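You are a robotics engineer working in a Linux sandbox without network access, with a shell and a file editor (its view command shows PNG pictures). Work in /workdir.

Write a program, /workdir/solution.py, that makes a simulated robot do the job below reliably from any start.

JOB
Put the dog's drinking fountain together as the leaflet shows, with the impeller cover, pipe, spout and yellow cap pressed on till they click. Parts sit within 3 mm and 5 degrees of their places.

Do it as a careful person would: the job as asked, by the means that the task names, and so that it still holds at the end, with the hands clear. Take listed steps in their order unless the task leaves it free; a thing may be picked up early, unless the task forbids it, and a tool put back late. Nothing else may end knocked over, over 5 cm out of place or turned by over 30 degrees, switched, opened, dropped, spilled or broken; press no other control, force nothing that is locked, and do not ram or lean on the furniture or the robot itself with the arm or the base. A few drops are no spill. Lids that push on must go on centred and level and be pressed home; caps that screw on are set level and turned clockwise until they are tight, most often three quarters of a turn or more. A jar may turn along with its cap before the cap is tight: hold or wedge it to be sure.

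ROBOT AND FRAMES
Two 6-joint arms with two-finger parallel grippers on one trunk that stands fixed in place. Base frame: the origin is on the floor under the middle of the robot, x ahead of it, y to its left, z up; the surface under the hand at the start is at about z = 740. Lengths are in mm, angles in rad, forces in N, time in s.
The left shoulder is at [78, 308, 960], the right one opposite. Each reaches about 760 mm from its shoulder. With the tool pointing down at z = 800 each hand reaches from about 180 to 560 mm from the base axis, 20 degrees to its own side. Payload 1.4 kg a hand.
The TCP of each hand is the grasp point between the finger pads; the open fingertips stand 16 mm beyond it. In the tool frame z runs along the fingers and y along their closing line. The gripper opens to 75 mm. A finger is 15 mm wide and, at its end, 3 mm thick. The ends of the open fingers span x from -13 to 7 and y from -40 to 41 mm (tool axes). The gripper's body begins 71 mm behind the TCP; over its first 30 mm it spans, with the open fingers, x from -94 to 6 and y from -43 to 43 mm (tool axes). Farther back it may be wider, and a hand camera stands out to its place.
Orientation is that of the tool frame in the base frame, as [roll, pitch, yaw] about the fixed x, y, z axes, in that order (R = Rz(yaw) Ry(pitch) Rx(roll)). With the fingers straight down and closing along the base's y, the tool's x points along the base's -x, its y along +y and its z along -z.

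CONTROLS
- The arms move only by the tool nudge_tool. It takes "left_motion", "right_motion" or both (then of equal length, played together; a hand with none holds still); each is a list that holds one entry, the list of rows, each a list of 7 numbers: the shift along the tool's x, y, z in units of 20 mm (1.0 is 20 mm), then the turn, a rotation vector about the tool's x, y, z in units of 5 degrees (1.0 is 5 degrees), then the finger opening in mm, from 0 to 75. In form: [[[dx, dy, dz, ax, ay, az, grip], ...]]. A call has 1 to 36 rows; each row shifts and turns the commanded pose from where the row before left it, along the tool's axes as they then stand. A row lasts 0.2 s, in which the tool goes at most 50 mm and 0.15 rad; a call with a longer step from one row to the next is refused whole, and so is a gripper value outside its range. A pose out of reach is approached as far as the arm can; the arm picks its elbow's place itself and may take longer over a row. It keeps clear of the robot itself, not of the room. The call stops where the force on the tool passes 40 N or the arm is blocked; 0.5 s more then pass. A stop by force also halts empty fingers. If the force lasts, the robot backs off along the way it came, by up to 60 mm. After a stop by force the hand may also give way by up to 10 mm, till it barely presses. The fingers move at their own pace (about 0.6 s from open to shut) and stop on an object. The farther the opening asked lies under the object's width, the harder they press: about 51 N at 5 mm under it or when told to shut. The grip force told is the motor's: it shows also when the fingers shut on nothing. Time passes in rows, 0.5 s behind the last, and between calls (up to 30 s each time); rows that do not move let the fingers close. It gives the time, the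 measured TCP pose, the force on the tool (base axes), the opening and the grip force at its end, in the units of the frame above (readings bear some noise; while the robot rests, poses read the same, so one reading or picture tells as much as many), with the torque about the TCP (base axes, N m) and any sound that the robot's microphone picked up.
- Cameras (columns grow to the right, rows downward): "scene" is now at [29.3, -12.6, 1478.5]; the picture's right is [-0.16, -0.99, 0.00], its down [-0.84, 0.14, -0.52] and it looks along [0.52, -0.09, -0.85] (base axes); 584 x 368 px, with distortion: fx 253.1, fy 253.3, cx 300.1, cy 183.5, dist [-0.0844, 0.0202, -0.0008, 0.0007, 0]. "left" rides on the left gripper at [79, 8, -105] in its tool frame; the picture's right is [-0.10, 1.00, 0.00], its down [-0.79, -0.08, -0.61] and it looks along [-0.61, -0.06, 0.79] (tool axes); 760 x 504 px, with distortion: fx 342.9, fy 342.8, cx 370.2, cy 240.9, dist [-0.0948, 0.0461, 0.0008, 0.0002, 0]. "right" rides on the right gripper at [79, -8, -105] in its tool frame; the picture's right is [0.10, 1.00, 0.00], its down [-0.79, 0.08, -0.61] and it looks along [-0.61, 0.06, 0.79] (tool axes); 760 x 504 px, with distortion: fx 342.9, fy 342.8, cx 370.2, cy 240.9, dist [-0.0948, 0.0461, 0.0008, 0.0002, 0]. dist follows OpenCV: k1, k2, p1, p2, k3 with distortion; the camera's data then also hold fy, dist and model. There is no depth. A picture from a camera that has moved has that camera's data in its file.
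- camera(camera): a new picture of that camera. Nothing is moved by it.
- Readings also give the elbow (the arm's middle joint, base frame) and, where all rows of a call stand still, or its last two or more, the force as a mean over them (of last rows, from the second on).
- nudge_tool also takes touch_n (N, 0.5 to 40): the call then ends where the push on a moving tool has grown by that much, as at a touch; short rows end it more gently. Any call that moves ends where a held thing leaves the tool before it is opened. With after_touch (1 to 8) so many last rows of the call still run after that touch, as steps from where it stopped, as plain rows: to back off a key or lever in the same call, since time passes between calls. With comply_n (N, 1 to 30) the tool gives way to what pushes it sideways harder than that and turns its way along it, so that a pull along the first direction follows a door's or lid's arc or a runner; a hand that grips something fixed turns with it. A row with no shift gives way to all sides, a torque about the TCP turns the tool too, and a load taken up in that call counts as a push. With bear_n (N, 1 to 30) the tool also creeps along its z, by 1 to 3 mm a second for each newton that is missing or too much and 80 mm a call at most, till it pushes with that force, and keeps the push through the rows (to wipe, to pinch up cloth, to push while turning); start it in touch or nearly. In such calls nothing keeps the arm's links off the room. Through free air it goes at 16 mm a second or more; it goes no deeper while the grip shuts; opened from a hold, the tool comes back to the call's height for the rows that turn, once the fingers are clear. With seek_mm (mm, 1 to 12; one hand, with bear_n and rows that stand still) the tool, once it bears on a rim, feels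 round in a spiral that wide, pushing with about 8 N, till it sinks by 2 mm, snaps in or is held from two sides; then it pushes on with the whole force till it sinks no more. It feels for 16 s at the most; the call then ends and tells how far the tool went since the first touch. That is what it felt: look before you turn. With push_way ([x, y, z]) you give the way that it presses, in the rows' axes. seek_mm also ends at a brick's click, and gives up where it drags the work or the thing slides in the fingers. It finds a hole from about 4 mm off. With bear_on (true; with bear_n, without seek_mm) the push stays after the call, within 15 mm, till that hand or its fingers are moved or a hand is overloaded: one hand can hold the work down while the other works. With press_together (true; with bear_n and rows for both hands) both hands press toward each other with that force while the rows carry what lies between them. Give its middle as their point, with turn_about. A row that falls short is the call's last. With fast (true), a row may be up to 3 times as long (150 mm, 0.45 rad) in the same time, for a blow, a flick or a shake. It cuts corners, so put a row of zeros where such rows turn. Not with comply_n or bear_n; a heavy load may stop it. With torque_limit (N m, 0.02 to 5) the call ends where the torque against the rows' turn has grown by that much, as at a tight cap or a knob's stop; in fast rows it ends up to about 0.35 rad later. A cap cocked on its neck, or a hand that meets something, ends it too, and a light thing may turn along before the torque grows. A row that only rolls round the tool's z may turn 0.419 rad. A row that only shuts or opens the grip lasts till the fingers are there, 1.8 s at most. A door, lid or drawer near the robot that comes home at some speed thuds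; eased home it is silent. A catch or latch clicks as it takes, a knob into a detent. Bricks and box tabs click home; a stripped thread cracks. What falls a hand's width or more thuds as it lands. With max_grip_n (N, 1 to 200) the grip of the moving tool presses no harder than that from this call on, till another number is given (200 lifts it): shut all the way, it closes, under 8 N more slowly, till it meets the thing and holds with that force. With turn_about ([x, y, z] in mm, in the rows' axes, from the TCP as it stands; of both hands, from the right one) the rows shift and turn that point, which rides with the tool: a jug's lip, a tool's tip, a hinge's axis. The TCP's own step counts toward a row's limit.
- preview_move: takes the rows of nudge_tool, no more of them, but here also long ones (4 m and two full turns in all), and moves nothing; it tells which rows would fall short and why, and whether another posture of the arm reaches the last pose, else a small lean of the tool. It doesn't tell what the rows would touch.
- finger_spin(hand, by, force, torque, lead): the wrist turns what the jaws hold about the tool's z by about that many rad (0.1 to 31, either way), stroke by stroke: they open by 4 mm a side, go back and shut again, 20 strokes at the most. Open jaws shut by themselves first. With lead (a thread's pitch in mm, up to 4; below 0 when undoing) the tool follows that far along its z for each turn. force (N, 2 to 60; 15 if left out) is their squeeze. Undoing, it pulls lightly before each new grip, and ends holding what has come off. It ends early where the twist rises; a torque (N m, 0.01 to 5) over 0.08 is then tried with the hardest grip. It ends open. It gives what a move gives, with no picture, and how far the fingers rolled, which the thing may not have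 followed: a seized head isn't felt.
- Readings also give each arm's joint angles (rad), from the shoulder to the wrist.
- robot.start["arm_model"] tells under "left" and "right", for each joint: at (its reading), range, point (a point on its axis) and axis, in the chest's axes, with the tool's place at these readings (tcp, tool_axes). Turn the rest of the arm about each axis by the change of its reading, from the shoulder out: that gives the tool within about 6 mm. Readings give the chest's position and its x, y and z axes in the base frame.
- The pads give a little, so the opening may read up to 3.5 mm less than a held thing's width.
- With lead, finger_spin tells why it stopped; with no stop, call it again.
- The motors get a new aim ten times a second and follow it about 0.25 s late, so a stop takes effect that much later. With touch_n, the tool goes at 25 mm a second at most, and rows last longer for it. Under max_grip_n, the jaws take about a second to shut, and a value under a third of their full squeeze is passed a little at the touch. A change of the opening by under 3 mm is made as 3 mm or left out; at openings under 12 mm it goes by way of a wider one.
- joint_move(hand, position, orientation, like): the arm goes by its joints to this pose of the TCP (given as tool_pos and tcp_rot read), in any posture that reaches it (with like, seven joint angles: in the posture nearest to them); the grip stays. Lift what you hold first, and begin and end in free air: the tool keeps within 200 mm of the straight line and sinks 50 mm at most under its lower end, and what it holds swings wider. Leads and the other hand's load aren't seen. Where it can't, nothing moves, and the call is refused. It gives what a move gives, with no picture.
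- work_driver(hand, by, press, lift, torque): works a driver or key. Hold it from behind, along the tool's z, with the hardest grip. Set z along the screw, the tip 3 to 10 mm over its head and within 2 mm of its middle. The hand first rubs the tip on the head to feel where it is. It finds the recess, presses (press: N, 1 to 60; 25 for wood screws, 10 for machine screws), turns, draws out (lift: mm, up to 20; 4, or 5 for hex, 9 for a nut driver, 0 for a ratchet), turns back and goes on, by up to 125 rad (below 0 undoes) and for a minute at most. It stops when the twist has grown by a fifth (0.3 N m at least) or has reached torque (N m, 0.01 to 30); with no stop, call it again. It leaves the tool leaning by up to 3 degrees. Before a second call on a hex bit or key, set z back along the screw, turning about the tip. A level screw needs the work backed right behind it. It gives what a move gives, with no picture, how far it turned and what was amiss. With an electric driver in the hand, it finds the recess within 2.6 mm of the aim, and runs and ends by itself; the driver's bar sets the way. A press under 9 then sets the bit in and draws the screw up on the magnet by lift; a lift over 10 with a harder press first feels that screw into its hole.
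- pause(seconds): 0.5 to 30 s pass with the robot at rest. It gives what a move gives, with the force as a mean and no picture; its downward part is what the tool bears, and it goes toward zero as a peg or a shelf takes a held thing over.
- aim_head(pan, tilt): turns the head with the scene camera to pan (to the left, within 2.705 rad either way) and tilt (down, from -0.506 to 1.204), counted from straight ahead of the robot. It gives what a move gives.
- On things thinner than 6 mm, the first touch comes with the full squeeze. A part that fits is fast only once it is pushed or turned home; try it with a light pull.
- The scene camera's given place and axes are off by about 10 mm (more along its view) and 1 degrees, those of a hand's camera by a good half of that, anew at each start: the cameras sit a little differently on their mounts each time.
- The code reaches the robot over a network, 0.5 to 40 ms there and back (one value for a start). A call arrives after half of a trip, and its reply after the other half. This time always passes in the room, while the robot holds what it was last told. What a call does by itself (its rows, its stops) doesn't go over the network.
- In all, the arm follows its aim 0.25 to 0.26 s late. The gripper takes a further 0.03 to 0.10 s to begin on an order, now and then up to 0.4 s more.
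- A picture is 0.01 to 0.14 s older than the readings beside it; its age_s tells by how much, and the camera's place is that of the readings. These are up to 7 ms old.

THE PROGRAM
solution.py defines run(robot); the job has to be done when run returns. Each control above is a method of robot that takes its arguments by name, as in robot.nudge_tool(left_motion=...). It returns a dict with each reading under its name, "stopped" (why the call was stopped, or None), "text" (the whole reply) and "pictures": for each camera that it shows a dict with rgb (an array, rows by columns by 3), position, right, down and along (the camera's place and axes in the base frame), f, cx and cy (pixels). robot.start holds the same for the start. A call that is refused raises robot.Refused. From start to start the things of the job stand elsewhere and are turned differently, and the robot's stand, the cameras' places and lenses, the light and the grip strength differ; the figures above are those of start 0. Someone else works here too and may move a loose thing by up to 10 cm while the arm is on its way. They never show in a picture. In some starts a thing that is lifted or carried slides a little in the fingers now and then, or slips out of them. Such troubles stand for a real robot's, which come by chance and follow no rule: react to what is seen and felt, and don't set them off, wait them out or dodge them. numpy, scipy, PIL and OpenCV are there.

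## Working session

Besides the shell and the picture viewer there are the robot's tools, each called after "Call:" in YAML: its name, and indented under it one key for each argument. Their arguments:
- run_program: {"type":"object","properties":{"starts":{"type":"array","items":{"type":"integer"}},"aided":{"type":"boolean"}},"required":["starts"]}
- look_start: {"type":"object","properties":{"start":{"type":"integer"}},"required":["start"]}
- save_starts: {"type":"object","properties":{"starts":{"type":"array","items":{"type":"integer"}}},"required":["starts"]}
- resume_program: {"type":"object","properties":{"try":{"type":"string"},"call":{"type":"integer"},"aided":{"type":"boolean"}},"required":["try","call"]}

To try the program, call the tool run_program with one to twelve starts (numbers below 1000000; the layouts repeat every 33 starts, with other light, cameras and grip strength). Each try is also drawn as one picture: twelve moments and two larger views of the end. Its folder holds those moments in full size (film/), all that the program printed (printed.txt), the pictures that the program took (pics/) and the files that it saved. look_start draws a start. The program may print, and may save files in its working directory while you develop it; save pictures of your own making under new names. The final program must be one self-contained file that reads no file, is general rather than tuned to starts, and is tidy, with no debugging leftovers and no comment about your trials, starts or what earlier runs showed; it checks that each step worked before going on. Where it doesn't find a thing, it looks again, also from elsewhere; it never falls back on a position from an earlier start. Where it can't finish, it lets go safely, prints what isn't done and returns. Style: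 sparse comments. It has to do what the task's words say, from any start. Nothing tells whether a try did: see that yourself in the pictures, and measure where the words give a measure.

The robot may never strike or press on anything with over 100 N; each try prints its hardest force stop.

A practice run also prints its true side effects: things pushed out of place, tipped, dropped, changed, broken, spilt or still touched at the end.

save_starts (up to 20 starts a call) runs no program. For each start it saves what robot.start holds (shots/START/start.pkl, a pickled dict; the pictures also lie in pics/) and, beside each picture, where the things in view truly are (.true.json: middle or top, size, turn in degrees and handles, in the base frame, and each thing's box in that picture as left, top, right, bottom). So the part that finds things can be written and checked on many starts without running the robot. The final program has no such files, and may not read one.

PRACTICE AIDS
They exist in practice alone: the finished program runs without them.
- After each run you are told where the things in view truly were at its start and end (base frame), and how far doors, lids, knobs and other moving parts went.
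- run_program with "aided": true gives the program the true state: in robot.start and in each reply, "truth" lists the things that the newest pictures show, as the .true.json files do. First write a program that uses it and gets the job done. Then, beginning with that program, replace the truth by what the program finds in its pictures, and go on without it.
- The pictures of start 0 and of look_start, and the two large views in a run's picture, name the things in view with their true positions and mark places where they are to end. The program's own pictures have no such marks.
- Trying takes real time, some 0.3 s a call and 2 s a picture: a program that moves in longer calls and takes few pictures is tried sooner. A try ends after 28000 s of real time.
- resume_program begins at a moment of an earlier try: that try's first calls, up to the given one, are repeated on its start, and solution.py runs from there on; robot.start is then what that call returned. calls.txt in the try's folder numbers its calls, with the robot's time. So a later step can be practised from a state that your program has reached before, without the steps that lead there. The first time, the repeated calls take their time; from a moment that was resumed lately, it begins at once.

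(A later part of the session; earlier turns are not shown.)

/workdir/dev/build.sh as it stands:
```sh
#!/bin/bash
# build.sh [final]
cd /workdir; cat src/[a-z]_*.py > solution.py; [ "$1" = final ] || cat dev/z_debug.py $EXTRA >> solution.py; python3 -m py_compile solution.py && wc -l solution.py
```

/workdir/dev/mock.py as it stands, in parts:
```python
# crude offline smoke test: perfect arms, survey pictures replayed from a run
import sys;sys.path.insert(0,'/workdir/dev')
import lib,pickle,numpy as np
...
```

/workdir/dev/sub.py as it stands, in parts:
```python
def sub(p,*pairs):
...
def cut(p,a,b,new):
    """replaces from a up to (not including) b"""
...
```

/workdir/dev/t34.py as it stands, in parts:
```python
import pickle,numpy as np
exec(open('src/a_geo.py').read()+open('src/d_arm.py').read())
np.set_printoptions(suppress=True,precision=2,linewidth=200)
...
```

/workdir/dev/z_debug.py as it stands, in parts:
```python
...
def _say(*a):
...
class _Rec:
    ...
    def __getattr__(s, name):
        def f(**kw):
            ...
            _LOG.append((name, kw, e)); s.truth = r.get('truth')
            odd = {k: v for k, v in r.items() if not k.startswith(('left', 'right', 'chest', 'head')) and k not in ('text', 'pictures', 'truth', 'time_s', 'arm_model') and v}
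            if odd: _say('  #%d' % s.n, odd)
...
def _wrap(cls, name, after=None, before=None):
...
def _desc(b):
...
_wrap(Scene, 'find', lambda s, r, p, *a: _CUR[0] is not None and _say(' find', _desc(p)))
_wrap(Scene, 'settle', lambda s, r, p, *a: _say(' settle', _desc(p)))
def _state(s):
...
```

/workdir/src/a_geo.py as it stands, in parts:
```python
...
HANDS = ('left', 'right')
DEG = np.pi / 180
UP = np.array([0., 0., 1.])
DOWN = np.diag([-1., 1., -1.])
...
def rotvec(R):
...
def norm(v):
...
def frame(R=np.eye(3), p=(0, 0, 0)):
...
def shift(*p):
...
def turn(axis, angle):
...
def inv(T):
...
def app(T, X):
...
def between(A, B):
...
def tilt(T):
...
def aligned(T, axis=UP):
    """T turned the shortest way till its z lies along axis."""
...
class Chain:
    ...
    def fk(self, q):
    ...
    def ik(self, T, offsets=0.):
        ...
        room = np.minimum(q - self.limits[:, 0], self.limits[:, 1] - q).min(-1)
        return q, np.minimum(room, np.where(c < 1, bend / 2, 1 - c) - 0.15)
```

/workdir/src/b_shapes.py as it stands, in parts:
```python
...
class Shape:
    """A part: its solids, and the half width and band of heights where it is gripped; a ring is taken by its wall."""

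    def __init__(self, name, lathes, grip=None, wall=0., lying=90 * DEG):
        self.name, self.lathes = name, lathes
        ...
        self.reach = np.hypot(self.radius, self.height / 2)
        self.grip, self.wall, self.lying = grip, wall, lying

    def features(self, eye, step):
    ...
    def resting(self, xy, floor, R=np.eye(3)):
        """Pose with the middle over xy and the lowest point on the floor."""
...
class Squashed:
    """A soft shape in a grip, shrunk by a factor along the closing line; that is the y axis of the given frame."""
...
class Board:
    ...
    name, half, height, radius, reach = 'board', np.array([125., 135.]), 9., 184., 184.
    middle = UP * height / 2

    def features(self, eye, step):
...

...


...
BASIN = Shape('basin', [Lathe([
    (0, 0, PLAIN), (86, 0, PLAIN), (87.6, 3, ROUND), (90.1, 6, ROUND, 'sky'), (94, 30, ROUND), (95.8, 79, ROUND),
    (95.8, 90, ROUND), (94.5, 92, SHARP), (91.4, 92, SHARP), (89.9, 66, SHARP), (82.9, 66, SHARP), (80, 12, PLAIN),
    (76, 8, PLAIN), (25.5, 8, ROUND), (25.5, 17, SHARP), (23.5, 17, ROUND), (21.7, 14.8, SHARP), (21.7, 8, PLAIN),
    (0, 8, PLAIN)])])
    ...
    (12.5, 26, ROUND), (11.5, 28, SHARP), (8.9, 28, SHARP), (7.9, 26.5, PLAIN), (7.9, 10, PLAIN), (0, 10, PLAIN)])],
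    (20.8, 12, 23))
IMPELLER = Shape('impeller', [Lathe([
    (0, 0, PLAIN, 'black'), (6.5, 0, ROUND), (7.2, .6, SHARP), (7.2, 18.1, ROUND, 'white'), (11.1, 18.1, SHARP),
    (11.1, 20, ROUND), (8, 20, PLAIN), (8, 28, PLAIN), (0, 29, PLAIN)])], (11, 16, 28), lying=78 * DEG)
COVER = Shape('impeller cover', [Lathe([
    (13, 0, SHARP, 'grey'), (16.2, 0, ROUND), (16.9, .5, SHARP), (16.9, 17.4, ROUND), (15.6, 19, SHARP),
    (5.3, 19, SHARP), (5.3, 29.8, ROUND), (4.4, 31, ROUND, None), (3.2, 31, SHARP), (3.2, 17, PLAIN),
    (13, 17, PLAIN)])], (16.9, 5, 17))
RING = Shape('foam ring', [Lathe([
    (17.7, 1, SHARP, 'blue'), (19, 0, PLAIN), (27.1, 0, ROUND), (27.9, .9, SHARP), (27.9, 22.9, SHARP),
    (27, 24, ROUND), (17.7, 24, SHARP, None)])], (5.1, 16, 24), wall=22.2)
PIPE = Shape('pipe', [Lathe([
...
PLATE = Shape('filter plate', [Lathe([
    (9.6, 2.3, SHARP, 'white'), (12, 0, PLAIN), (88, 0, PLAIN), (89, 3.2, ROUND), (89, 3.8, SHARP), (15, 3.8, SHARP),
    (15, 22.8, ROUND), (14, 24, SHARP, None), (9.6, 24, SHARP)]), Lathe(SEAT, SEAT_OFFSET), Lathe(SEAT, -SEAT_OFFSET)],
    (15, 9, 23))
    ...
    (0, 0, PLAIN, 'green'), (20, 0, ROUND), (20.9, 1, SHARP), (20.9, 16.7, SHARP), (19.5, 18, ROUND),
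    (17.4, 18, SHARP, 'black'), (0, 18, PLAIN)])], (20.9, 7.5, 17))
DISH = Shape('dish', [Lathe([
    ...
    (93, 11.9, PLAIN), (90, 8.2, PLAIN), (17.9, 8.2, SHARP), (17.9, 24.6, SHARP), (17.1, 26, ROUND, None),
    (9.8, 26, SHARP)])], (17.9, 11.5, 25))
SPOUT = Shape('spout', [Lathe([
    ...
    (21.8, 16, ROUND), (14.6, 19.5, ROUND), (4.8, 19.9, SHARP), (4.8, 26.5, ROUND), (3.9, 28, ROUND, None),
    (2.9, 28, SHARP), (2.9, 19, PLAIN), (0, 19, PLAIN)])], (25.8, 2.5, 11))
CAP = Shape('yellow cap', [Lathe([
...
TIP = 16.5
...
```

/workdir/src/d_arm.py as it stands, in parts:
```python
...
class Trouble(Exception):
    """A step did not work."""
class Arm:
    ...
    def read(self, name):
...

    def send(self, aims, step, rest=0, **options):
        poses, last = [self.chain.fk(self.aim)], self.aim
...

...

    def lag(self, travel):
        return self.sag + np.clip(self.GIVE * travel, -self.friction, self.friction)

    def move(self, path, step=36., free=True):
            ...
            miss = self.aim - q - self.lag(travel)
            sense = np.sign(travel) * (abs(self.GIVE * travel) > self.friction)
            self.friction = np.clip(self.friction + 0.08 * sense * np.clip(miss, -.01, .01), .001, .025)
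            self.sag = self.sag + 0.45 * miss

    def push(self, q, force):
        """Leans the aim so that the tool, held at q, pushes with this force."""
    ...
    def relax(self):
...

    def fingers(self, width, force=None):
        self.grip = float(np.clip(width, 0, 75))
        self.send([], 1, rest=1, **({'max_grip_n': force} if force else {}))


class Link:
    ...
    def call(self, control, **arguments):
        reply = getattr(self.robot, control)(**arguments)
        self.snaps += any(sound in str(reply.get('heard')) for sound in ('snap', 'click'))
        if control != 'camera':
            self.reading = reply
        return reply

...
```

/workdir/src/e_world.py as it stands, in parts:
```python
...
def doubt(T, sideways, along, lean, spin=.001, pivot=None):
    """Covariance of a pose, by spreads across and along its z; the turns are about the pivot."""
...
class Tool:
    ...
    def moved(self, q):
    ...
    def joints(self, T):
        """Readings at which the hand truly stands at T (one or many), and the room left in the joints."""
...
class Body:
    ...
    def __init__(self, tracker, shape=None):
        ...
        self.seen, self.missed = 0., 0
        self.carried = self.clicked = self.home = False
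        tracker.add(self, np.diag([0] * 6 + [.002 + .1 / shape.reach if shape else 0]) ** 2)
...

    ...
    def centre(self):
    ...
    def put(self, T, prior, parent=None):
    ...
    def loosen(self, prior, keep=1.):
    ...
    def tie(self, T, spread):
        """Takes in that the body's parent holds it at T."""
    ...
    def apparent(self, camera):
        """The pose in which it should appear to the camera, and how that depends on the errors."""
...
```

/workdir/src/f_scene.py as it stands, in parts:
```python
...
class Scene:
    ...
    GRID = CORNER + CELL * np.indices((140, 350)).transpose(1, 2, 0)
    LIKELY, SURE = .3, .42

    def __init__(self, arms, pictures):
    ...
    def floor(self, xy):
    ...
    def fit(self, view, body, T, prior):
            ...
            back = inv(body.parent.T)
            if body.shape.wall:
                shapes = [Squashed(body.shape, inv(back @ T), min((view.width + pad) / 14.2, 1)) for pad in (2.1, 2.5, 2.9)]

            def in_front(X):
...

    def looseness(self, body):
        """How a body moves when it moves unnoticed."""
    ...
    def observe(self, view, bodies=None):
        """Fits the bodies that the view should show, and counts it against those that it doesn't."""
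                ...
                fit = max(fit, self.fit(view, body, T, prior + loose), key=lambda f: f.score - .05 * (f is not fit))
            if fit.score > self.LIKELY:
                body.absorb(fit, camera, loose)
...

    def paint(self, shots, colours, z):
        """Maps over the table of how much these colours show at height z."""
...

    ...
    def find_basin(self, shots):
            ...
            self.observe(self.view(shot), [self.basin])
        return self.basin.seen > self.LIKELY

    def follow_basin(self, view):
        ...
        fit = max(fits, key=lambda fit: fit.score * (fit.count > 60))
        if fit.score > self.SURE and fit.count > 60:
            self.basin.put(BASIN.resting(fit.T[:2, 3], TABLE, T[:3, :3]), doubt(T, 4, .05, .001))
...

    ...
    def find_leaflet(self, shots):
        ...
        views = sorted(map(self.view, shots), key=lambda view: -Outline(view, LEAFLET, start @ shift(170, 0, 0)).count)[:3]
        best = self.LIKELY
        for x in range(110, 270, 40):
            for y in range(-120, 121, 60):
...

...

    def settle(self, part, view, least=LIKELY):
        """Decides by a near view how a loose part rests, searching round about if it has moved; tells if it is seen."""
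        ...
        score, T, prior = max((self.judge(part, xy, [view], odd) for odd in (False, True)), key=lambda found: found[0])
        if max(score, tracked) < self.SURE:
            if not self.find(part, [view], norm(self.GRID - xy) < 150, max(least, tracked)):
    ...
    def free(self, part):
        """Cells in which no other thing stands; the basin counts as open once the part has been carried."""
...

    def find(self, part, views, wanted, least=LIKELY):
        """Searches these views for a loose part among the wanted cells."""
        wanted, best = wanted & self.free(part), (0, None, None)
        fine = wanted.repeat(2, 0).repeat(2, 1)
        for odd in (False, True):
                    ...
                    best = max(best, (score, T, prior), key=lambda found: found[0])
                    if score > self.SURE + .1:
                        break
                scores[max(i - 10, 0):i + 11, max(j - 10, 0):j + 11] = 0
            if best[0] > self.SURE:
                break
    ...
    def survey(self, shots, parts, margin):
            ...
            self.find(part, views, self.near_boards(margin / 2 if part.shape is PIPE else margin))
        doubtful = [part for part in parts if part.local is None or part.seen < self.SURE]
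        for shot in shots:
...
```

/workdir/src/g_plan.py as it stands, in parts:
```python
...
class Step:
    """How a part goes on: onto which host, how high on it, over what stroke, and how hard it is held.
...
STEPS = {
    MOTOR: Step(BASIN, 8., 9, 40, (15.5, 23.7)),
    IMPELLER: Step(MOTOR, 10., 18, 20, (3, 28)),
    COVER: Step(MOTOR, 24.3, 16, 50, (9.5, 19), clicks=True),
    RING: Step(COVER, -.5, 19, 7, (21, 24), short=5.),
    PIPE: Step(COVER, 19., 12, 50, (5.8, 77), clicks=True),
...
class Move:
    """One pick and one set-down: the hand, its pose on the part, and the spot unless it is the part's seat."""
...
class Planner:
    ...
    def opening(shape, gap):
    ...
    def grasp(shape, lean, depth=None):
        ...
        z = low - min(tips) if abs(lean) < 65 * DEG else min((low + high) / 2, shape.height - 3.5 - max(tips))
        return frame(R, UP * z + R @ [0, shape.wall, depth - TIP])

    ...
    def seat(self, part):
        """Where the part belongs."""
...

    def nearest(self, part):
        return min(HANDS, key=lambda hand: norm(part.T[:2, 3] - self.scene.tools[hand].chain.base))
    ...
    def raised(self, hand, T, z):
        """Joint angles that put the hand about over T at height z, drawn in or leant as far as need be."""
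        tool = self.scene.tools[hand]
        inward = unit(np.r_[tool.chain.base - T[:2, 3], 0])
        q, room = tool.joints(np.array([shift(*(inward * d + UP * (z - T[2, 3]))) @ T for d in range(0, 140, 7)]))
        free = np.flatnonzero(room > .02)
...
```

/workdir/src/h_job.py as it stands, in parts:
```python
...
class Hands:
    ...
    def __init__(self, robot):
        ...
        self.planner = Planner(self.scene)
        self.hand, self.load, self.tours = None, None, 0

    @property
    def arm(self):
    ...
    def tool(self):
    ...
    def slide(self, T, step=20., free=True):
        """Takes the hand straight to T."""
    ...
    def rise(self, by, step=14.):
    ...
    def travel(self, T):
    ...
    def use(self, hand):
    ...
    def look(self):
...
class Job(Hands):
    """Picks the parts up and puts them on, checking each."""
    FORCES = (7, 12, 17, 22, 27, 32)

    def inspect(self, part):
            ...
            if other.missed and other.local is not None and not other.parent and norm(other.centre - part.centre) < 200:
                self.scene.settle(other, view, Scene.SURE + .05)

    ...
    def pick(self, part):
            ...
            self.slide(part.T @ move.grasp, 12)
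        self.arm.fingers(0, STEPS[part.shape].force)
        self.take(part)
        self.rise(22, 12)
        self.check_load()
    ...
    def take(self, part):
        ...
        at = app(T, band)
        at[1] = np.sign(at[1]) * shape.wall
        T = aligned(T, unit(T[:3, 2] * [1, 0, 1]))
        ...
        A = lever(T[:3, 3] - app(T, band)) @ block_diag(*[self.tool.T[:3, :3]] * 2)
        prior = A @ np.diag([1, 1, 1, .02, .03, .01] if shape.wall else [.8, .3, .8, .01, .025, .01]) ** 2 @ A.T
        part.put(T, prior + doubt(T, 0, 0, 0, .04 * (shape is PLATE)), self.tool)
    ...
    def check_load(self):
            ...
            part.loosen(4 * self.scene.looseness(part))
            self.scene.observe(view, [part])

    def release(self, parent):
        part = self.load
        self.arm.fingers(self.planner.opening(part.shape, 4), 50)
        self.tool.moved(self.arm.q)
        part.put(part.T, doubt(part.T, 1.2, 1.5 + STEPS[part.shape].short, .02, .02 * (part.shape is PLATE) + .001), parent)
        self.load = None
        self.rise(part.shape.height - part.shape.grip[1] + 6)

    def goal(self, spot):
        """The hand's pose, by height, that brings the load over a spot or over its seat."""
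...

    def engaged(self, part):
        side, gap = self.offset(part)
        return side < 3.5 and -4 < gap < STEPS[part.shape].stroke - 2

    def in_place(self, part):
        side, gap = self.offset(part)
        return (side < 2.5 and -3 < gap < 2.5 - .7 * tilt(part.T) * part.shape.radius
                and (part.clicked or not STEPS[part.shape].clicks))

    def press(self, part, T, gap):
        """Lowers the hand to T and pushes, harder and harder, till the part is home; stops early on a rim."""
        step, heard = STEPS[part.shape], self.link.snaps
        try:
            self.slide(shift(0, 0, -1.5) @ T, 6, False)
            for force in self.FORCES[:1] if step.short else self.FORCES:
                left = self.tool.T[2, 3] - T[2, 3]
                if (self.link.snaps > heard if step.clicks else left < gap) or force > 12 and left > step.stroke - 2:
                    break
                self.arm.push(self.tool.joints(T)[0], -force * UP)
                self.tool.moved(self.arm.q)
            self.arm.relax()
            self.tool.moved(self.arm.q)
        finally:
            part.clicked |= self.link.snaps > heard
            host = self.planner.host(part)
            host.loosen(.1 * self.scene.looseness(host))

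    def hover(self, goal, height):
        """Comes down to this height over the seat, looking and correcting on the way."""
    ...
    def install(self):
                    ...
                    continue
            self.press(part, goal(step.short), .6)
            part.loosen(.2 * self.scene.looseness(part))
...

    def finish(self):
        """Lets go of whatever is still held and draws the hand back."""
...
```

```bash
cd /workdir && cat dev/sub.py && cat dev/t23.py dev/t38.py && cat > dev/p1.py <<'E'
import sys;sys.path.insert(0,'/workdir/dev')
from sub import sub,cut
sub('src/a_geo.py',
("""        return q, np.minimum(room, np.where(c < 1, bend / 2, 1 - c) - 0.15)
""","""        return q, np.min([room, np.where(c < 1, bend / 2, 1 - c) - 0.15, (self.body_gap(T) - 6) / 200], 0)

    def body_gap(self, T):
        \"\"\"How far the gripper and its camera stay from the shelf that the arms stand on, and from the arm's foot.\"\"\"
        palm, camera = (T[..., :3, :3] @ p + T[..., :3, 3] - self.points[1] for p in ([-35, 0, -53], [86, 0, -121]))
        shelf = [np.hypot((p[..., 0] - 61).clip(0), p[..., 2] + 126) - r for p, r in ((palm, 92), (camera, 42))]
        return np.min([*shelf, norm(camera + [20, 0, 6]) - 79], 0)
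"""))
sub('src/b_shapes.py',
('''    """A part: its solids, and the half width and band of heights where it is gripped; a ring is taken by its wall."""

    def __init__(self, name, lathes, grip=None, wall=0., lying=90 * DEG):''','''    """A part: its solids, the half width and band of heights where it is gripped, and the score that proves it seen."""

    def __init__(self, name, lathes, grip=None, sure=.42, soft=False, lying=90 * DEG):'''),
("        self.grip, self.wall, self.lying = grip, wall, lying\n","        self.grip, self.soft, self.lying = grip, soft, lying\n        self.sure, self.likely = sure, max(sure - .12, .3)\n"),
("    middle = UP * height / 2\n","    middle, likely = UP * height / 2, .3\n"),
("    (20.8, 12, 23))","    (20.8, 12, 23), .36)"),
("(11, 16, 28), lying","(11, 16, 28), .4, lying"),
("(16.9, 5, 17))","(16.9, 5, 17), .4)"),
("(5.1, 16, 24), wall=22.2)","(27.9, 6, 23), .52, soft=True)"),
("(20.9, 7.5, 17))","(20.9, 7.5, 17), .45)"),
("(17.9, 11.5, 25))","(17.9, 11.5, 25), .38)"),
("(25.8, 2.5, 11))","(25.8, 2.5, 11), .48)"))
cut('src/d_arm.py',"    def send(self","    def lag(",'''    def split(self, a, b, step):
        """Joint angles from a to b, so close together that the tool goes at most a step between them."""
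        n = int(abs(b - a).max() * 200 / step) + 1
        while True:
            aims = np.linspace(a, b, n + 1)
            poses = [self.chain.fk(q) for q in aims]
            d = np.array([between(A, B) for A, B in zip(poses, poses[1:])])
            longest = max(norm(d[:, :3]).max(), norm(d[:, 3:]).max() * 330)
            if longest <= step:
                return list(aims[1:])
            n = int(n * longest / step) + 1

    def send(self, aims, step, **options):
        aims = [q for a, b in zip([self.aim, *aims], aims) for q in self.split(a, b, step)]
        for i in range(0, len(aims), 36):
            poses = [self.chain.fk(q) for q in (self.aim, *aims[i:i + 36])]
            steps = [inv(a) @ b for a, b in zip(poses, poses[1:])]
            rows = [[*map(float, s[:3, 3] / 20), *map(float, rotvec(s[:3, :3]) / (5 * DEG)), self.grip] for s in steps]
            reply = self.link.call('nudge_tool', **{self.hand + '_motion': [rows]}, **options)
            self.aim = aims[i:i + 36][-1]
            if reply['stopped'] or 'out of reach' in reply['text']:
                self.aim, self.synced = self.q + self.sag, False
                raise Trouble(reply['stopped'] or 'it is out of reach')

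    def sync(self):
        """Makes the commanded pose known, which it isn't at first and after a stop."""
        T = self.chain.fk(self.aim)
        with suppress(Trouble):
            self.link.call('joint_move', hand=self.hand, position=T[:3, 3].tolist(), like=self.read('joint angles').tolist(),
                           orientation=Rotation.from_matrix(T[:3, :3]).as_euler('xyz').tolist())
            self.synced = True

''')
sub('src/d_arm.py',
("""            sense = np.sign""","""            if abs(miss).max() > .08:
                self.aim = q + self.sag
                self.sync()
                raise Trouble('the arm was held up')
            self.synced &= abs(miss).max() < .04
            sense = np.sign"""),
("self.sag = self.sag + 0.45 * miss","self.sag = np.clip(self.sag + 0.45 * miss, -.06, .06)"),
("self.send([], 1, rest=1, **({'max_grip_n': force} if force else {}))","self.send([self.aim], 1, max_grip_n=force)"),
("def fingers(self, width, force=None):","def fingers(self, width, force=50):"),
("""        reply = getattr(self.robot, control)(**arguments)
""","""        try:
            reply = getattr(self.robot, control)(**arguments)
        except self.robot.Refused as refusal:
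            raise Trouble(str(refusal)) from None
"""))
sub('src/e_world.py',("self.carried = self.clicked = self.home = False","self.carried = self.home = False"))
sub('src/f_scene.py',
("    LIKELY, SURE = .3, .42\n",""),
("""            if body.shape.wall:
                shapes = [Squashed(body.shape, inv(back @ T), min((view.width + pad) / 14.2, 1)) for pad in (2.1, 2.5, 2.9)]
""","""            if body.shape.soft:
                shapes = [Squashed(body.shape, inv(back @ T), min((view.width + pad) / (2 * body.shape.radius), 1))
                          for pad in (0, 1.2, 2.4)]
"""),
("            if fit.score > self.LIKELY:","            if fit.score > body.shape.likely:"),
("""    def paint(self""",'''    def recapture(self, part, view):
        """Looks for a held or seated part that may have slid or tipped."""
        middle, camera = shift(*part.shape.middle), self.cameras[view.hand]
        turns = [(a, b) for b in (0, .22, .45) for a in np.arange(8 if b else 1) * np.pi / 4]
        best = part.shape.sure if part.missed else part.seen + .04, None
        for z in (0, -9, 9):
            for a, b in turns:
                T = shift(0, 0, z) @ part.apparent(camera)[0] @ middle @ turn(2, a) @ turn(1, b) @ turn(2, -a) @ inv(middle)
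                fit = self.fit(view, part, T, doubt(T, 2.5, 3.5, .07, pivot=app(T, part.shape.middle)))
                if fit.score - .1 * b > best[0] and fit.share > .3:
                    best = fit.score - .1 * b, fit.T
        if best[1] is not None:
            part.put(best[1], doubt(best[1], 2, 3, .05), part.parent)
            self.observe(view, [part])

    def paint(self'''),
("return self.basin.seen > self.LIKELY","return self.basin.seen > BASIN.likely"),
("if fit.score > self.SURE and fit.count > 60:","if fit.score > BASIN.sure and fit.count > 60:"),
("        best = self.LIKELY\n","        best = .3\n"),
("def settle(self, part, view, least=LIKELY):","def settle(self, part, view, least=0.):"),
("if max(score, tracked) < self.SURE:","if max(score, tracked) < part.shape.sure:"),
("def find(self, part, views, wanted, least=LIKELY):","def find(self, part, views, wanted, least=0.):"),
("        wanted, best = wanted & self.free(part), (0, None, None)\n","        wanted, least, best = wanted & self.free(part), max(least, part.shape.likely), (0, None, None)\n"),
("if score > self.SURE + .1:","if score > part.shape.sure + .1:"),
("            if best[0] > self.SURE:","            if best[0] > part.shape.sure:"),
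("part.seen < self.SURE]","part.seen < part.shape.sure]"))
sub('src/g_plan.py',
("RING: Step(COVER, -.5, 19, 7, (21, 24), short=5.),","RING: Step(COVER, -.5, 19, 3, (21, 24), short=17.),"),
("R @ [0, shape.wall, depth - TIP]","R @ [0, 0, depth - TIP]"),
("""    def nearest(self, part):""",'''    def tamping(self, part):
        """The hand, and its pose on an upright part, that presses on it best with the fingertips."""
        (radius, height), moves = STEPS[part.shape].top, []
        for lean in self.LEANS:
            R = turn(1, -lean)[:3, :3] @ DOWN
            touch = frame(R, UP * height - R @ [.5 - np.clip(60 * R[2, 0], -6.5, 6.5), 0, TIP])
            for hand in HANDS:
                cost, turned = self.best(hand, aligned(part.T), touch, 2 * radius, 20, part)
                moves.append(Move(cost + 3 * abs(lean), hand, turned))
        return min(moves)

    def nearest(self, part):'''),
("drawn in or leant as far as need be","drawn in or out as far as need be"),
("@ T for d in range(0, 140, 7)]))","@ T\n                                        for d in sorted(range(-63, 140, 7), key=abs)]))"))
sub('src/h_job.py',
("        self.hand, self.load, self.tours = None, None, 0\n","        self.hand, self.load, self.tours = None, None, 0\n"),
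("Scene.SURE + .05","other.shape.sure + .05"),
("""        self.arm.fingers(0, STEPS[part.shape].force)
        self.take(part)
""","""        if norm(between(self.tool.T, part.T @ move.grasp)[:3]) > 6:
            raise Trouble('the hand does not get to it')
        self.arm.fingers(0, STEPS[part.shape].force)
        if not .6 < self.arm.width / (2 * part.shape.grip[0]) < 1.25:
            self.arm.fingers(self.planner.opening(part.shape, 6))
            raise Trouble('the fingers missed it')
        self.take(part)
"""),
("at[1] = np.sign(at[1]) * shape.wall","at[1] = 0"),
("[1, 1, 1, .02, .03, .01] if shape.wall","[1, .5, 2, .02, .04, .01] if shape.soft"),
("""            self.scene.observe(view, [part])

    def release""","""            self.scene.observe(view, [part])
        if part.missed:
            self.scene.recapture(part, view)

    def release"""),
("""        self.arm.fingers(self.planner.opening(part.shape, 4), 50)
        self.tool.moved(self.arm.q)
        part.put(part.T, doubt(part.T, 1.2, 1.5 + STEPS[part.shape].short, .02, .02 * (part.shape is PLATE) + .001), parent)
""","""        self.arm.fingers(self.planner.opening(part.shape, 4))
        self.tool.moved(self.arm.q)
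        part.put(part.T, doubt(part.T, 1.2, 1.5, .02, .02 * (part.shape is PLATE) + .001), parent)
"""))
cut('src/h_job.py',"    def engaged(self","    def hover(",'''    def engaged(self, part):
        (side, gap), step = self.offset(part), STEPS[part.shape]
        return side < 3.5 and -4 < gap < max(step.stroke - 2, step.short + 5) and tilt(part.T) < 15 * DEG

    def looks_home(self, part):
        side, gap = self.offset(part)
        return not part.missed and side < 2.5 and -3 < gap < 2.5 - .7 * tilt(part.T) * part.shape.radius

    def clicked(self, part):
        return STEPS[part.shape].clicks and self.link.snaps > 0

    def press(self, part, T, depth, most):
        """Lowers the hand to T and pushes harder and harder, till a click or this depth; stops early on a rim."""
        step = STEPS[part.shape]
        with suppress(Trouble):
            self.slide(shift(0, 0, -1.5) @ T, 6, False)
            for force in range(7, most + 1, 5):
                left = self.tool.T[2, 3] - T[2, 3]
                if self.clicked(part) or left < -depth or force > 12 and left > step.stroke - 2:
                    break
                self.arm.push(self.tool.joints(T)[0], -force * UP)
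                self.tool.moved(self.arm.q)
            self.arm.relax()
        self.tool.moved(self.arm.q)
        host = self.planner.host(part)
        host.loosen(.1 * self.scene.looseness(host))

''')
cut('src/h_job.py',"            self.press(part, goal(step.short)","    def finish(",'''            if step.short:
                self.press(part, goal(step.short + 1.5), 0, 0)
            else:
                self.press(part, goal(0), 2.5 if step.clicks else -.6, 17)
            part.loosen(.2 * self.scene.looseness(part))
            self.check_load()
            if self.engaged(part) or self.clicked(part):
                self.release(self.planner.host(part))
                return self.check_seat(part)
        self.park()

    def check_seat(self, part):
        """Sees how a part sits that was let go or pressed; one that was let go short should have dropped home."""
        short = STEPS[part.shape].short
        if short:
            T = shift(0, 0, short / 4) @ self.planner.seat(part)
            part.put(T, doubt(T, 1.5, short / 4, .03), part.parent)
        view = self.look()
        if short or part.missed:
            self.scene.recapture(part, view)

    def tamp(self, part):
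        """Presses a part that is on its seat home with the fingertips."""
        move, step = self.planner.tamping(part), STEPS[part.shape]
        if move.grasp is None:
            raise Trouble('there is no way to press on it')
        self.use(move.hand)
        self.arm.grip = 2. * step.top[0]
        self.travel(aligned(part.T) @ move.grasp)
        for above in (25, 12, 5):
            self.slide(shift(0, 0, above) @ aligned(part.T) @ move.grasp, 20)
            self.look()
        self.press(part, shift(0, 0, -self.offset(part)[1]) @ aligned(part.T) @ move.grasp,
                   6 if step.clicks else 2, 32 if step.clicks else 12 if part.shape.soft else 17)
        self.rise(20)
        part.loosen(.5 * self.scene.looseness(part))
        self.check_seat(part)

    def recover(self, part):
        """Gets the hand clear after trouble, and looks for a part that has left it."""
        self.link.call('pause', seconds=2.)
        self.tool.moved(self.arm.q)
        if self.load and not self.holds():
            self.load, xy = None, part.centre[:2]
            part.put(part.shape.resting(xy, self.scene.floor(xy)), doubt(part.T, 5, 3, .05))
            part.missed = 1
            self.arm.grip = self.planner.opening(part.shape, 6)
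        self.rise(30)
        if part.local is not None and not part.parent:
            self.travel(self.tool.T)
            self.inspect(part)

    def assemble(self, part):
        """Goes on till the part is seen in its place, and has clicked if it should."""
        reason, tamps, self.link.snaps = 'it does not go home', 0, 0
        for _ in range(14):
            try:
                if part.local is None:
                    self.search(part)
                if self.load or not part.seated:
                    spot, tamps = None if self.load else self.pick(part), 0
                    if spot is None and part.local[2, 2] < 0:
                        self.install()
                    else:
                        self.park(spot)
                elif self.engaged(part) and not part.missed and tamps < 2:
                    tamps += 1
                    self.tamp(part)
                else:
                    part.put(part.T, self.scene.looseness(part))
            except Trouble as trouble:
                reason = str(trouble)
                with suppress(Trouble):
                    self.recover(part)
            if part.seated and (self.clicked(part) or self.looks_home(part) and (tamps == 2 or not STEPS[part.shape].clicks)):
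                T = aligned(frame(part.T[:3, :3], self.planner.seat(part)[:3, 3]))
                return part.tie(T, doubt(T, .6, .4, .005, 1))
        raise Trouble(f'{part.shape.name}: {reason}')

''')
sub('src/h_job.py',("    FORCES = (7, 12, 17, 22, 27, 32)\n",""))
sub('dev/z_debug.py',("_wrap(Scene, 'settle'","_wrap(Scene, 'recapture', lambda s, r, p, *a: _say(' recapture', _desc(p)))\n_wrap(Scene, 'settle'"),
("if not k.startswith(('left', 'right', 'chest', 'head')) and k not in ('text', 'pictures', 'truth', 'time_s', 'arm_model') and v}","if k in ('stopped', 'heard') and v or 'out of reach' in k}"))
E
python3 dev/p1.py && dev/build.sh && grep -n "wall\|LIKELY\|SURE\|\.clicked\b" src/*.py | cut -c1-140
```

```text
def sub(p,*pairs):
    p='/workdir/'+p;s=open(p).read()
    for a,b in pairs:
        assert s.count(a)==1,(p,a,s.count(a))
        s=s.replace(a,b)
    open(p,'w').write(s)
def cut(p,a,b,new):
    """replaces from a up to (not including) b"""
    p='/workdir/'+p;s=open(p).read();assert s.count(a)==1,(a,s.count(a));i=s.index(a);j=s.index(b,i+1) if b else len(s)
    open(p,'w').write(s[:i]+new+s[j:])
from lib import *
for d in sys.argv[1:]:
    t0=time.time();s,sc,shots=scene_of(d);sc.balance(shots);sc.find_basin(shots);sc.find_boards(shots)
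    f0=sc.find;res={}
    def f(part,*a):
        r=f0(part,*a);res[part]=part.seen;return r
    sc.find=f;sc.survey(shots,sc.parts);tb=truebodies(s);out=[]
    for p in sc.parts:
        c=[b for b in tb if b.shape is p.shape]
        if p.local is None: out.append('%s NONE %.2f'%(p.shape.name[-5:],res[p]));continue
        if not c: out.append('%s ?%.2f t%d'%(p.shape.name[-5:],res[p],tilt(p.T)/DEG));continue
        b=min(c,key=lambda b:norm(b.T[:3,3]+b.shape.middle-p.centre));e=norm(b.T[:3,3]+b.shape.middle-p.centre);et=tilt(p.T)/DEG-b.tilt
        out.append('%s %.2f'%(p.shape.name[-5:],res[p])+(' !e%d t%d/%d'%(e,tilt(p.T)/DEG,b.tilt) if e>5 or abs(et)>6 else ''))
    print(d[5:],'%.0fs'%(time.time()-t0),'|'.join(out),flush=True)
import sys;sys.argv=sys.argv[:1]
exec(open('dev/t25.py').read().split('for s in map')[0])
for s,i in ((19,-1),(9,1),(8,-1)):
  for yaw in range(0,360,60 if s!=8 else 360):
    sc,th=fake(s);pl=Planner(sc);p=sc.parts[i];t0=time.time();o=''
    p.put(p.shape.resting(p.centre[:2],sc.floor(p.centre[:2]),turn(2,yaw*DEG)[:3,:3]@p.T[:3,:3]),np.eye(6))
    for k in range(4):
        if tilt(p.T)<.7:break
        m=pl.plan(p)
        if not m.hand:o+='FAIL';break
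        o+=' %s%d(%.1f)>%d'%(m.hand[0],np.degrees(np.arccos(-m.grasp[2,2])),m.cost,tilt(m.spot)/DEG)
        a=m.spot[:3,2];xy=app(m.spot,p.shape.middle)[:2]
        p.put(p.shape.resting(xy,sc.floor(xy),(turn(2,np.arctan2(a[1],a[0]))@turn(1,p.shape.lying*(a[2]<.5)))[:3,:3]),np.eye(6))
    print(s,yaw,'%.0fs'%(time.time()-t0),o,flush=True)
1947 solution.py
src/h_job.py:257:                if self.clicked(part) or left < -depth or force > 12 and left > step.stroke - 2:
src/h_job.py:301:            if self.engaged(part) or self.clicked(part):
src/h_job.py:369:            if part.seated and (self.clicked(part) or self.looks_home(part) and (tamps == 2 or not STEPS[part.shape].clicks
```

```bash
cd /workdir && cat > dev/p2.py <<'E'
import sys;sys.path.insert(0,'/workdir/dev')
from sub import sub,cut
cut('src/h_job.py',"    def release(self","    def goal(",'''    def release(self, parent):
        part, self.load = self.load, None
        part.put(part.T, doubt(part.T, 1.2, 1.5, .02, .02 * (part.shape is PLATE) + .001), parent)
        self.arm.fingers(self.planner.opening(part.shape, 4))
        self.tool.moved(self.arm.q)
        self.rise(part.shape.height - part.shape.grip[1] + 6)

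''')
cut('src/h_job.py',"    def recover(self","    def assemble(",'''    def recover(self, part):
        """Gets the hand clear after trouble, and looks for a part that has left it."""
        self.link.call('pause', seconds=2.)
        self.tool.moved(self.arm.q)
        dropped = self.load and not self.holds()
        if dropped:
            self.load, xy = None, part.centre[:2]
            if self.offset(part)[0] < 10:
                T = frame(aligned(part.T)[:3, :3], self.planner.seat(part)[:3, 3] + 3 * UP)
                part.put(T, doubt(T, 2, 4, .04), self.planner.host(part))
            else:
                part.put(part.shape.resting(xy, self.scene.floor(xy)), doubt(part.T, 5, 3, .05))
            part.missed = 1
        self.rise(30)
        if not self.load:
            self.arm.grip = self.planner.opening(part.shape, 6)
        if part.local is not None and not part.parent:
            self.travel(self.tool.T)
            self.inspect(part)
        elif part.seated:
            self.rise(10)
            self.scene.recapture(part, self.look())

''')
sub('dev/t23.py',("sc.survey(shots,sc.parts)","sc.survey(shots,sc.parts,130)"))
E
python3 dev/p2.py && dev/build.sh && cat dev/t25.py && (OMP_NUM_THREADS=1 python3 dev/t25.py $(seq 0 2 32) > out/t25a.txt 2>&1 & OMP_NUM_THREADS=1 python3 dev/t25.py $(seq 1 2 32) > out/t25b.txt 2>&1; wait; cat out/t25a.txt out/t25b.txt | sort -n | cut -c1-170)
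```

```text
1955 solution.py
# plan offline on true layouts
from lib import *
def fake(s):
    st=pickle.load(open(f'shots/{s}/start.pkl','rb'));arms={h:FakeArm(st,h,tool(st,h)) for h in HANDS};sc=Scene(arms,st['pictures']);th=things(s)
    used=[]
    for t in th:
        c=np.array(t['centre'],float)
        if t['name']=='drying board':
            b=Body(sc.tracker,BOARD);T=shift(*c[:2],740)@turn(2,(t['yaw']+90)*DEG);b.put(T,np.eye(6));sc.boards.append(b)
    for t in th:
        c=np.array(t['centre'],float)
        if t['name'] not in NAMES:continue
        sh=NAMES[t['name']];b=sc.basin if sh is BASIN else [p for p in sc.parts if p.shape is sh and p.local is None][0]
        g=sc.guesses(sh,c[:2],t['tilt']>40) if sh is not BASIN else [(sh.resting(c[:2],740),0)]
        b.put(min((x[0] for x in g),key=lambda T:abs(tilt(T)/DEG-t['tilt'])),np.eye(6))
    x0=min(app(b.T,np.array([[125,135,0],[125,-135,0],[-125,135,0],[-125,-135,0.]]))[:,0].min() for b in sc.boards)
    sc.firm=(sc.GRID[...,0]>x0-30)&(sc.GRID[...,0]<sc.basin.T[0,3]+60)
    return sc,th
for s in map(int,sys.argv[1:]):
    sc,th=fake(s);pl=Planner(sc);out=[];t0=time.time();lf=[t for t in th if t['name']=='leaflet'];lc=999
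    for p in sc.parts:
        if p.local is None:
            p.put(p.shape.resting(sc.basin.T[:2,3]+[0,-200],749),np.eye(6))
        o=p.shape.name[-4:]+':'
        for k in range(4):
            m=pl.plan(p)
            if not m.hand:o+='FAIL';break
            tl=p.T@m.grasp;o+='%s%d(%.1f)'%(m.hand[0],np.degrees(np.arccos(-m.grasp[2,2])),m.cost)
            if lf:
                X=app(turn(2,-(lf[0]['yaw']+90)*DEG),app(tl,hand_points(60))-lf[0]['centre']);n=abs(X[:,1])<225
                if n.any(): lc=min(lc,(-96+.36*(X[n,2]+132)-X[n,0]).min())
            if m.spot is None:break
            p.put(m.spot,np.eye(6))
        p.put(pl.seat(p),np.eye(6),pl.host(p));out.append(o)
    print(s,'%.0fs'%(time.time()-t0),' '.join(out),'leaf %d'%lc,flush=True)
0 1s otor:r14(0.4) ller:r27(0.7) over:r27(1.4) ring:r7(0.1) pipe:l42(1.9) late:l42(0.8) lter:r35(1.6) lter:l35(1.2) dish:r21(0.5) pout:r14(1.0)  cap:r14(0.7) leaf 999
1 3s otor:r14(0.4) ller:r21(0.5) over:l35(1.7) ring:r14(0.3) pipe:l35(1.7) late:l42(0.8) lter:l0(2.1)r27(0.9) lter:l27(0.8) dish:r21(0.5) pout:r35(1.9)  cap:r21(1.0) leaf
2 1s otor:r14(0.3) ller:l14(0.4) over:l14(1.1) ring:r0(0.0) pipe:l21(1.0) late:l21(0.4) lter:l21(1.1) lter:l7(0.6) dish:r7(0.2) pout:r0(0.2)  cap:r0(0.0) leaf 999
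3 2s otor:r14(0.8) ller:l27(0.7) over:l27(1.3) ring:r7(0.1) pipe:l27(1.3) late:l35(0.7) lter:l0(1.8)r21(0.6) lter:l21(0.7) dish:r21(0.5) pout:r0(0.7)  cap:r14(0.6) leaf 9
4 1s otor:l14(0.3) ller:l14(0.3) over:l14(0.8) ring:r21(0.5) pipe:l14(0.6) late:l21(0.4) lter:l21(0.8) lter:l7(0.8) dish:r27(0.7) pout:r27(1.6)  cap:r27(1.4) leaf 999
5 2s otor:r14(0.7) ller:r21(0.5) over:l35(1.6) ring:r14(0.6) pipe:l35(1.7) late:l42(0.8) lter:l0(1.9)r21(0.7) lter:r7(1.0) dish:r14(0.4) pout:r0(0.8)  cap:r14(0.7) leaf 9
6 2s otor:r14(0.8) ller:l27(0.7) over:l27(1.4) ring:r27(1.0) pipe:l35(1.7) late:l35(0.8) lter:l0(1.9)r21(0.7) lter:l21(0.7) dish:r21(0.5) pout:r0(0.8)  cap:r14(0.6) leaf 
7 1s otor:r14(0.3) ller:r7(0.2) over:r14(0.9) ring:r0(0.9) pipe:l21(0.9) late:l21(0.5) lter:l28(1.2) lter:l14(0.7) dish:r7(0.2) pout:r14(1.1)  cap:r0(0.3) leaf -12
8 25s otor:r14(0.9) ller:r14(0.4) over:r21(1.3) ring:r0(0.0) pipe:l21(1.6)r0(0.0) late:l35(0.7) lter:r35(1.1) lter:l27(0.9) dish:r7(0.2) pout:r0(0.3)  cap:r151(3.4)r90(2.
9 1s otor:r14(0.8) ller:l49(0.4)r7(0.2) over:l21(1.1) ring:r0(0.0) pipe:l27(1.3) late:l27(0.6) lter:r27(0.9) lter:r21(0.6) dish:r21(0.5) pout:r0(0.2)  cap:r0(0.0) leaf 99
10 1s otor:r14(0.4) ller:r14(0.4) over:r21(1.1) ring:r0(0.1) pipe:r35(1.7) late:l42(0.8) lter:l0(1.8)r21(0.6) lter:r27(0.9) dish:r14(0.3) pout:r0(0.6)  cap:r0(0.6) leaf 9
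11 1s otor:r14(0.4) ller:r21(0.5) over:r21(1.4) ring:r0(1.3) pipe:r27(1.4) late:l35(0.9) lter:r14(0.5) lter:r35(1.2) dish:r0(0.2) pout:r0(0.1)  cap:r0(0.2) leaf -2
12 2s otor:l14(0.6) ller:l21(0.6) over:l21(2.6) ring:r7(0.2) pipe:l21(1.0) late:l27(0.6) lter:l27(1.3) lter:l7(0.8) dish:r14(0.3) pout:r14(0.9)  cap:r14(0.7) leaf 999
13 1s otor:r14(0.4) ller:r14(0.4) over:r21(1.5) ring:r0(0.1) pipe:l35(1.7) late:l42(0.9) lter:l0(2.4)r14(0.5) lter:r21(0.7) dish:r14(0.4) pout:r14(0.9)  cap:r0(0.5) leaf 
14 2s otor:r27(1.6) ller:r21(0.5) over:r35(1.7) ring:r21(0.5) pipe:l42(2.1) late:l42(0.9) lter:l14(2.6)r35(1.2) lter:r27(1.3) dish:r27(0.6) pout:r35(2.5)  cap:r27(1.3) le
15 2s otor:r14(0.4) ller:r27(0.7) over:r14(0.7) ring:r0(0.2) pipe:l49(2.3)r0(0.2) late:l27(2.0)r7(0.2) lter:l0(1.7)r14(0.5) lter:r21(0.6) dish:r35(0.8) pout:r49(2.3)  cap
16 1s otor:r14(0.5) ller:l7(0.2) over:l7(0.3) ring:r0(0.0) pipe:l0(0.2) late:l7(0.1) lter:l10(3.4) lter:l7(0.6) dish:r0(0.1) pout:r0(0.2)  cap:r0(0.0) leaf 12
17 1s otor:r14(0.4) ller:l7(0.2) over:l7(0.3) ring:r0(0.1) pipe:l7(0.3) late:l14(0.3) lter:l14(0.8) lter:l7(0.6) dish:r0(0.1) pout:r0(0.2)  cap:r0(0.0) leaf 33
18 1s otor:l27(1.2) ller:l21(0.5) over:l21(1.2) ring:r0(0.0) pipe:l27(1.3) late:l27(0.5) lter:l35(1.5) lter:l21(0.8) dish:r21(0.4) pout:r21(1.2)  cap:r0(0.1) leaf 999
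19 11s otor:r14(0.7) ller:l21(0.5) over:l21(1.0) ring:r0(0.0) pipe:l27(1.3) late:l27(0.5) lter:l0(1.8)r14(0.6) lter:l10(2.7) dish:r7(0.2) pout:r0(0.4)  cap:r90(6.8)r56(1.
20 1s otor:l14(0.4) ller:l7(0.2) over:l7(0.7) ring:r7(0.6) pipe:l0(0.3) late:l0(0.1) lter:l7(0.4) lter:l7(0.9) dish:r7(0.2) pout:r7(0.6)  cap:r7(0.3) leaf 999
21 2s otor:l0(1.6)r14(0.3) ller:r21(0.5) over:l35(1.7) ring:r21(0.4) pipe:l35(1.8) late:l42(0.8) lter:l0(2.7)r27(0.9) lter:l27(0.8) dish:r21(0.5) pout:r21(1.2)  cap:r21(1
22 1s otor:r14(0.4) ller:l7(0.2) over:l7(0.3) ring:r0(0.0) pipe:l0(0.2) late:l14(0.3) lter:l14(0.8) lter:l0(0.6) dish:r0(0.1) pout:r0(0.2)  cap:r0(0.1) leaf 24
23 1s otor:l14(0.4) ller:l7(0.2) over:l7(0.6) ring:r0(0.0) pipe:l21(0.9) late:l14(0.3) lter:l21(0.8) lter:l7(0.5) dish:r7(0.2) pout:r0(0.4)  cap:r0(0.2) leaf 999
24 1s otor:l14(1.2) ller:r14(0.3) over:r14(0.7) ring:r0(0.0) pipe:l21(1.0) late:l21(0.4) lter:l27(1.8) lter:l7(0.8) dish:r0(0.1) pout:r0(0.2)  cap:r0(0.0) leaf 64
25 1s otor:l14(1.2) ller:l21(0.5) over:l21(1.0) ring:r0(0.0) pipe:l21(1.0) late:l27(0.6) lter:l27(1.1) lter:r21(0.6) dish:r21(0.6) pout:r0(0.5)  cap:r7(0.3) leaf 999
26 1s otor:r14(0.8) ller:r7(0.2) over:r21(1.0) ring:r0(0.0) pipe:l21(1.6)r0(0.0) late:l42(0.9) lter:r35(1.1) lter:r27(0.9) dish:r7(0.2) pout:r0(0.5)  cap:r0(0.6) leaf 999
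27 1s otor:l14(1.6) ller:l7(0.2) over:l7(0.5) ring:r0(0.0) pipe:l0(0.3) late:l7(0.2) lter:l14(0.8) lter:l0(0.6) dish:r0(0.1) pout:r14(0.8)  cap:r0(0.0) leaf -7
28 2s otor:r14(0.3) ller:r14(0.4) over:l42(1.9) ring:l21(0.5) pipe:l21(1.0) late:l27(0.6) lter:l0(1.8)r14(0.6) lter:l14(0.6) dish:r7(0.2) pout:r0(0.4)  cap:r7(0.3) leaf 6
29 2s otor:l14(0.4) ller:l7(0.3) over:l7(0.4) ring:r0(0.6) pipe:l0(0.2) late:l7(0.1) lter:l10(3.1) lter:l0(0.6) dish:r0(0.1) pout:r0(0.2)  cap:r0(0.1) leaf 999
30 1s otor:r14(0.4) ller:l21(0.5) over:l21(1.0) ring:r0(0.1) pipe:l27(1.3) late:l27(0.5) lter:l35(1.6) lter:l21(0.8) dish:r7(0.2) pout:r14(0.9)  cap:r7(0.3) leaf 999
31 2s otor:l14(0.6) ller:l21(0.5) over:l35(2.5) ring:r7(0.2) pipe:l21(1.0) late:l27(0.6) lter:l27(1.4) lter:l14(0.6) dish:r14(0.3) pout:r10(1.4)  cap:r14(0.6) leaf 999
32 1s otor:l27(1.2) ller:l27(0.7) over:r14(0.7) ring:r0(0.1) pipe:l27(1.4) late:l35(0.7) lter:r35(1.2) lter:l21(0.8) dish:r27(0.6) pout:r21(1.2)  cap:r0(0.2) leaf 999
```

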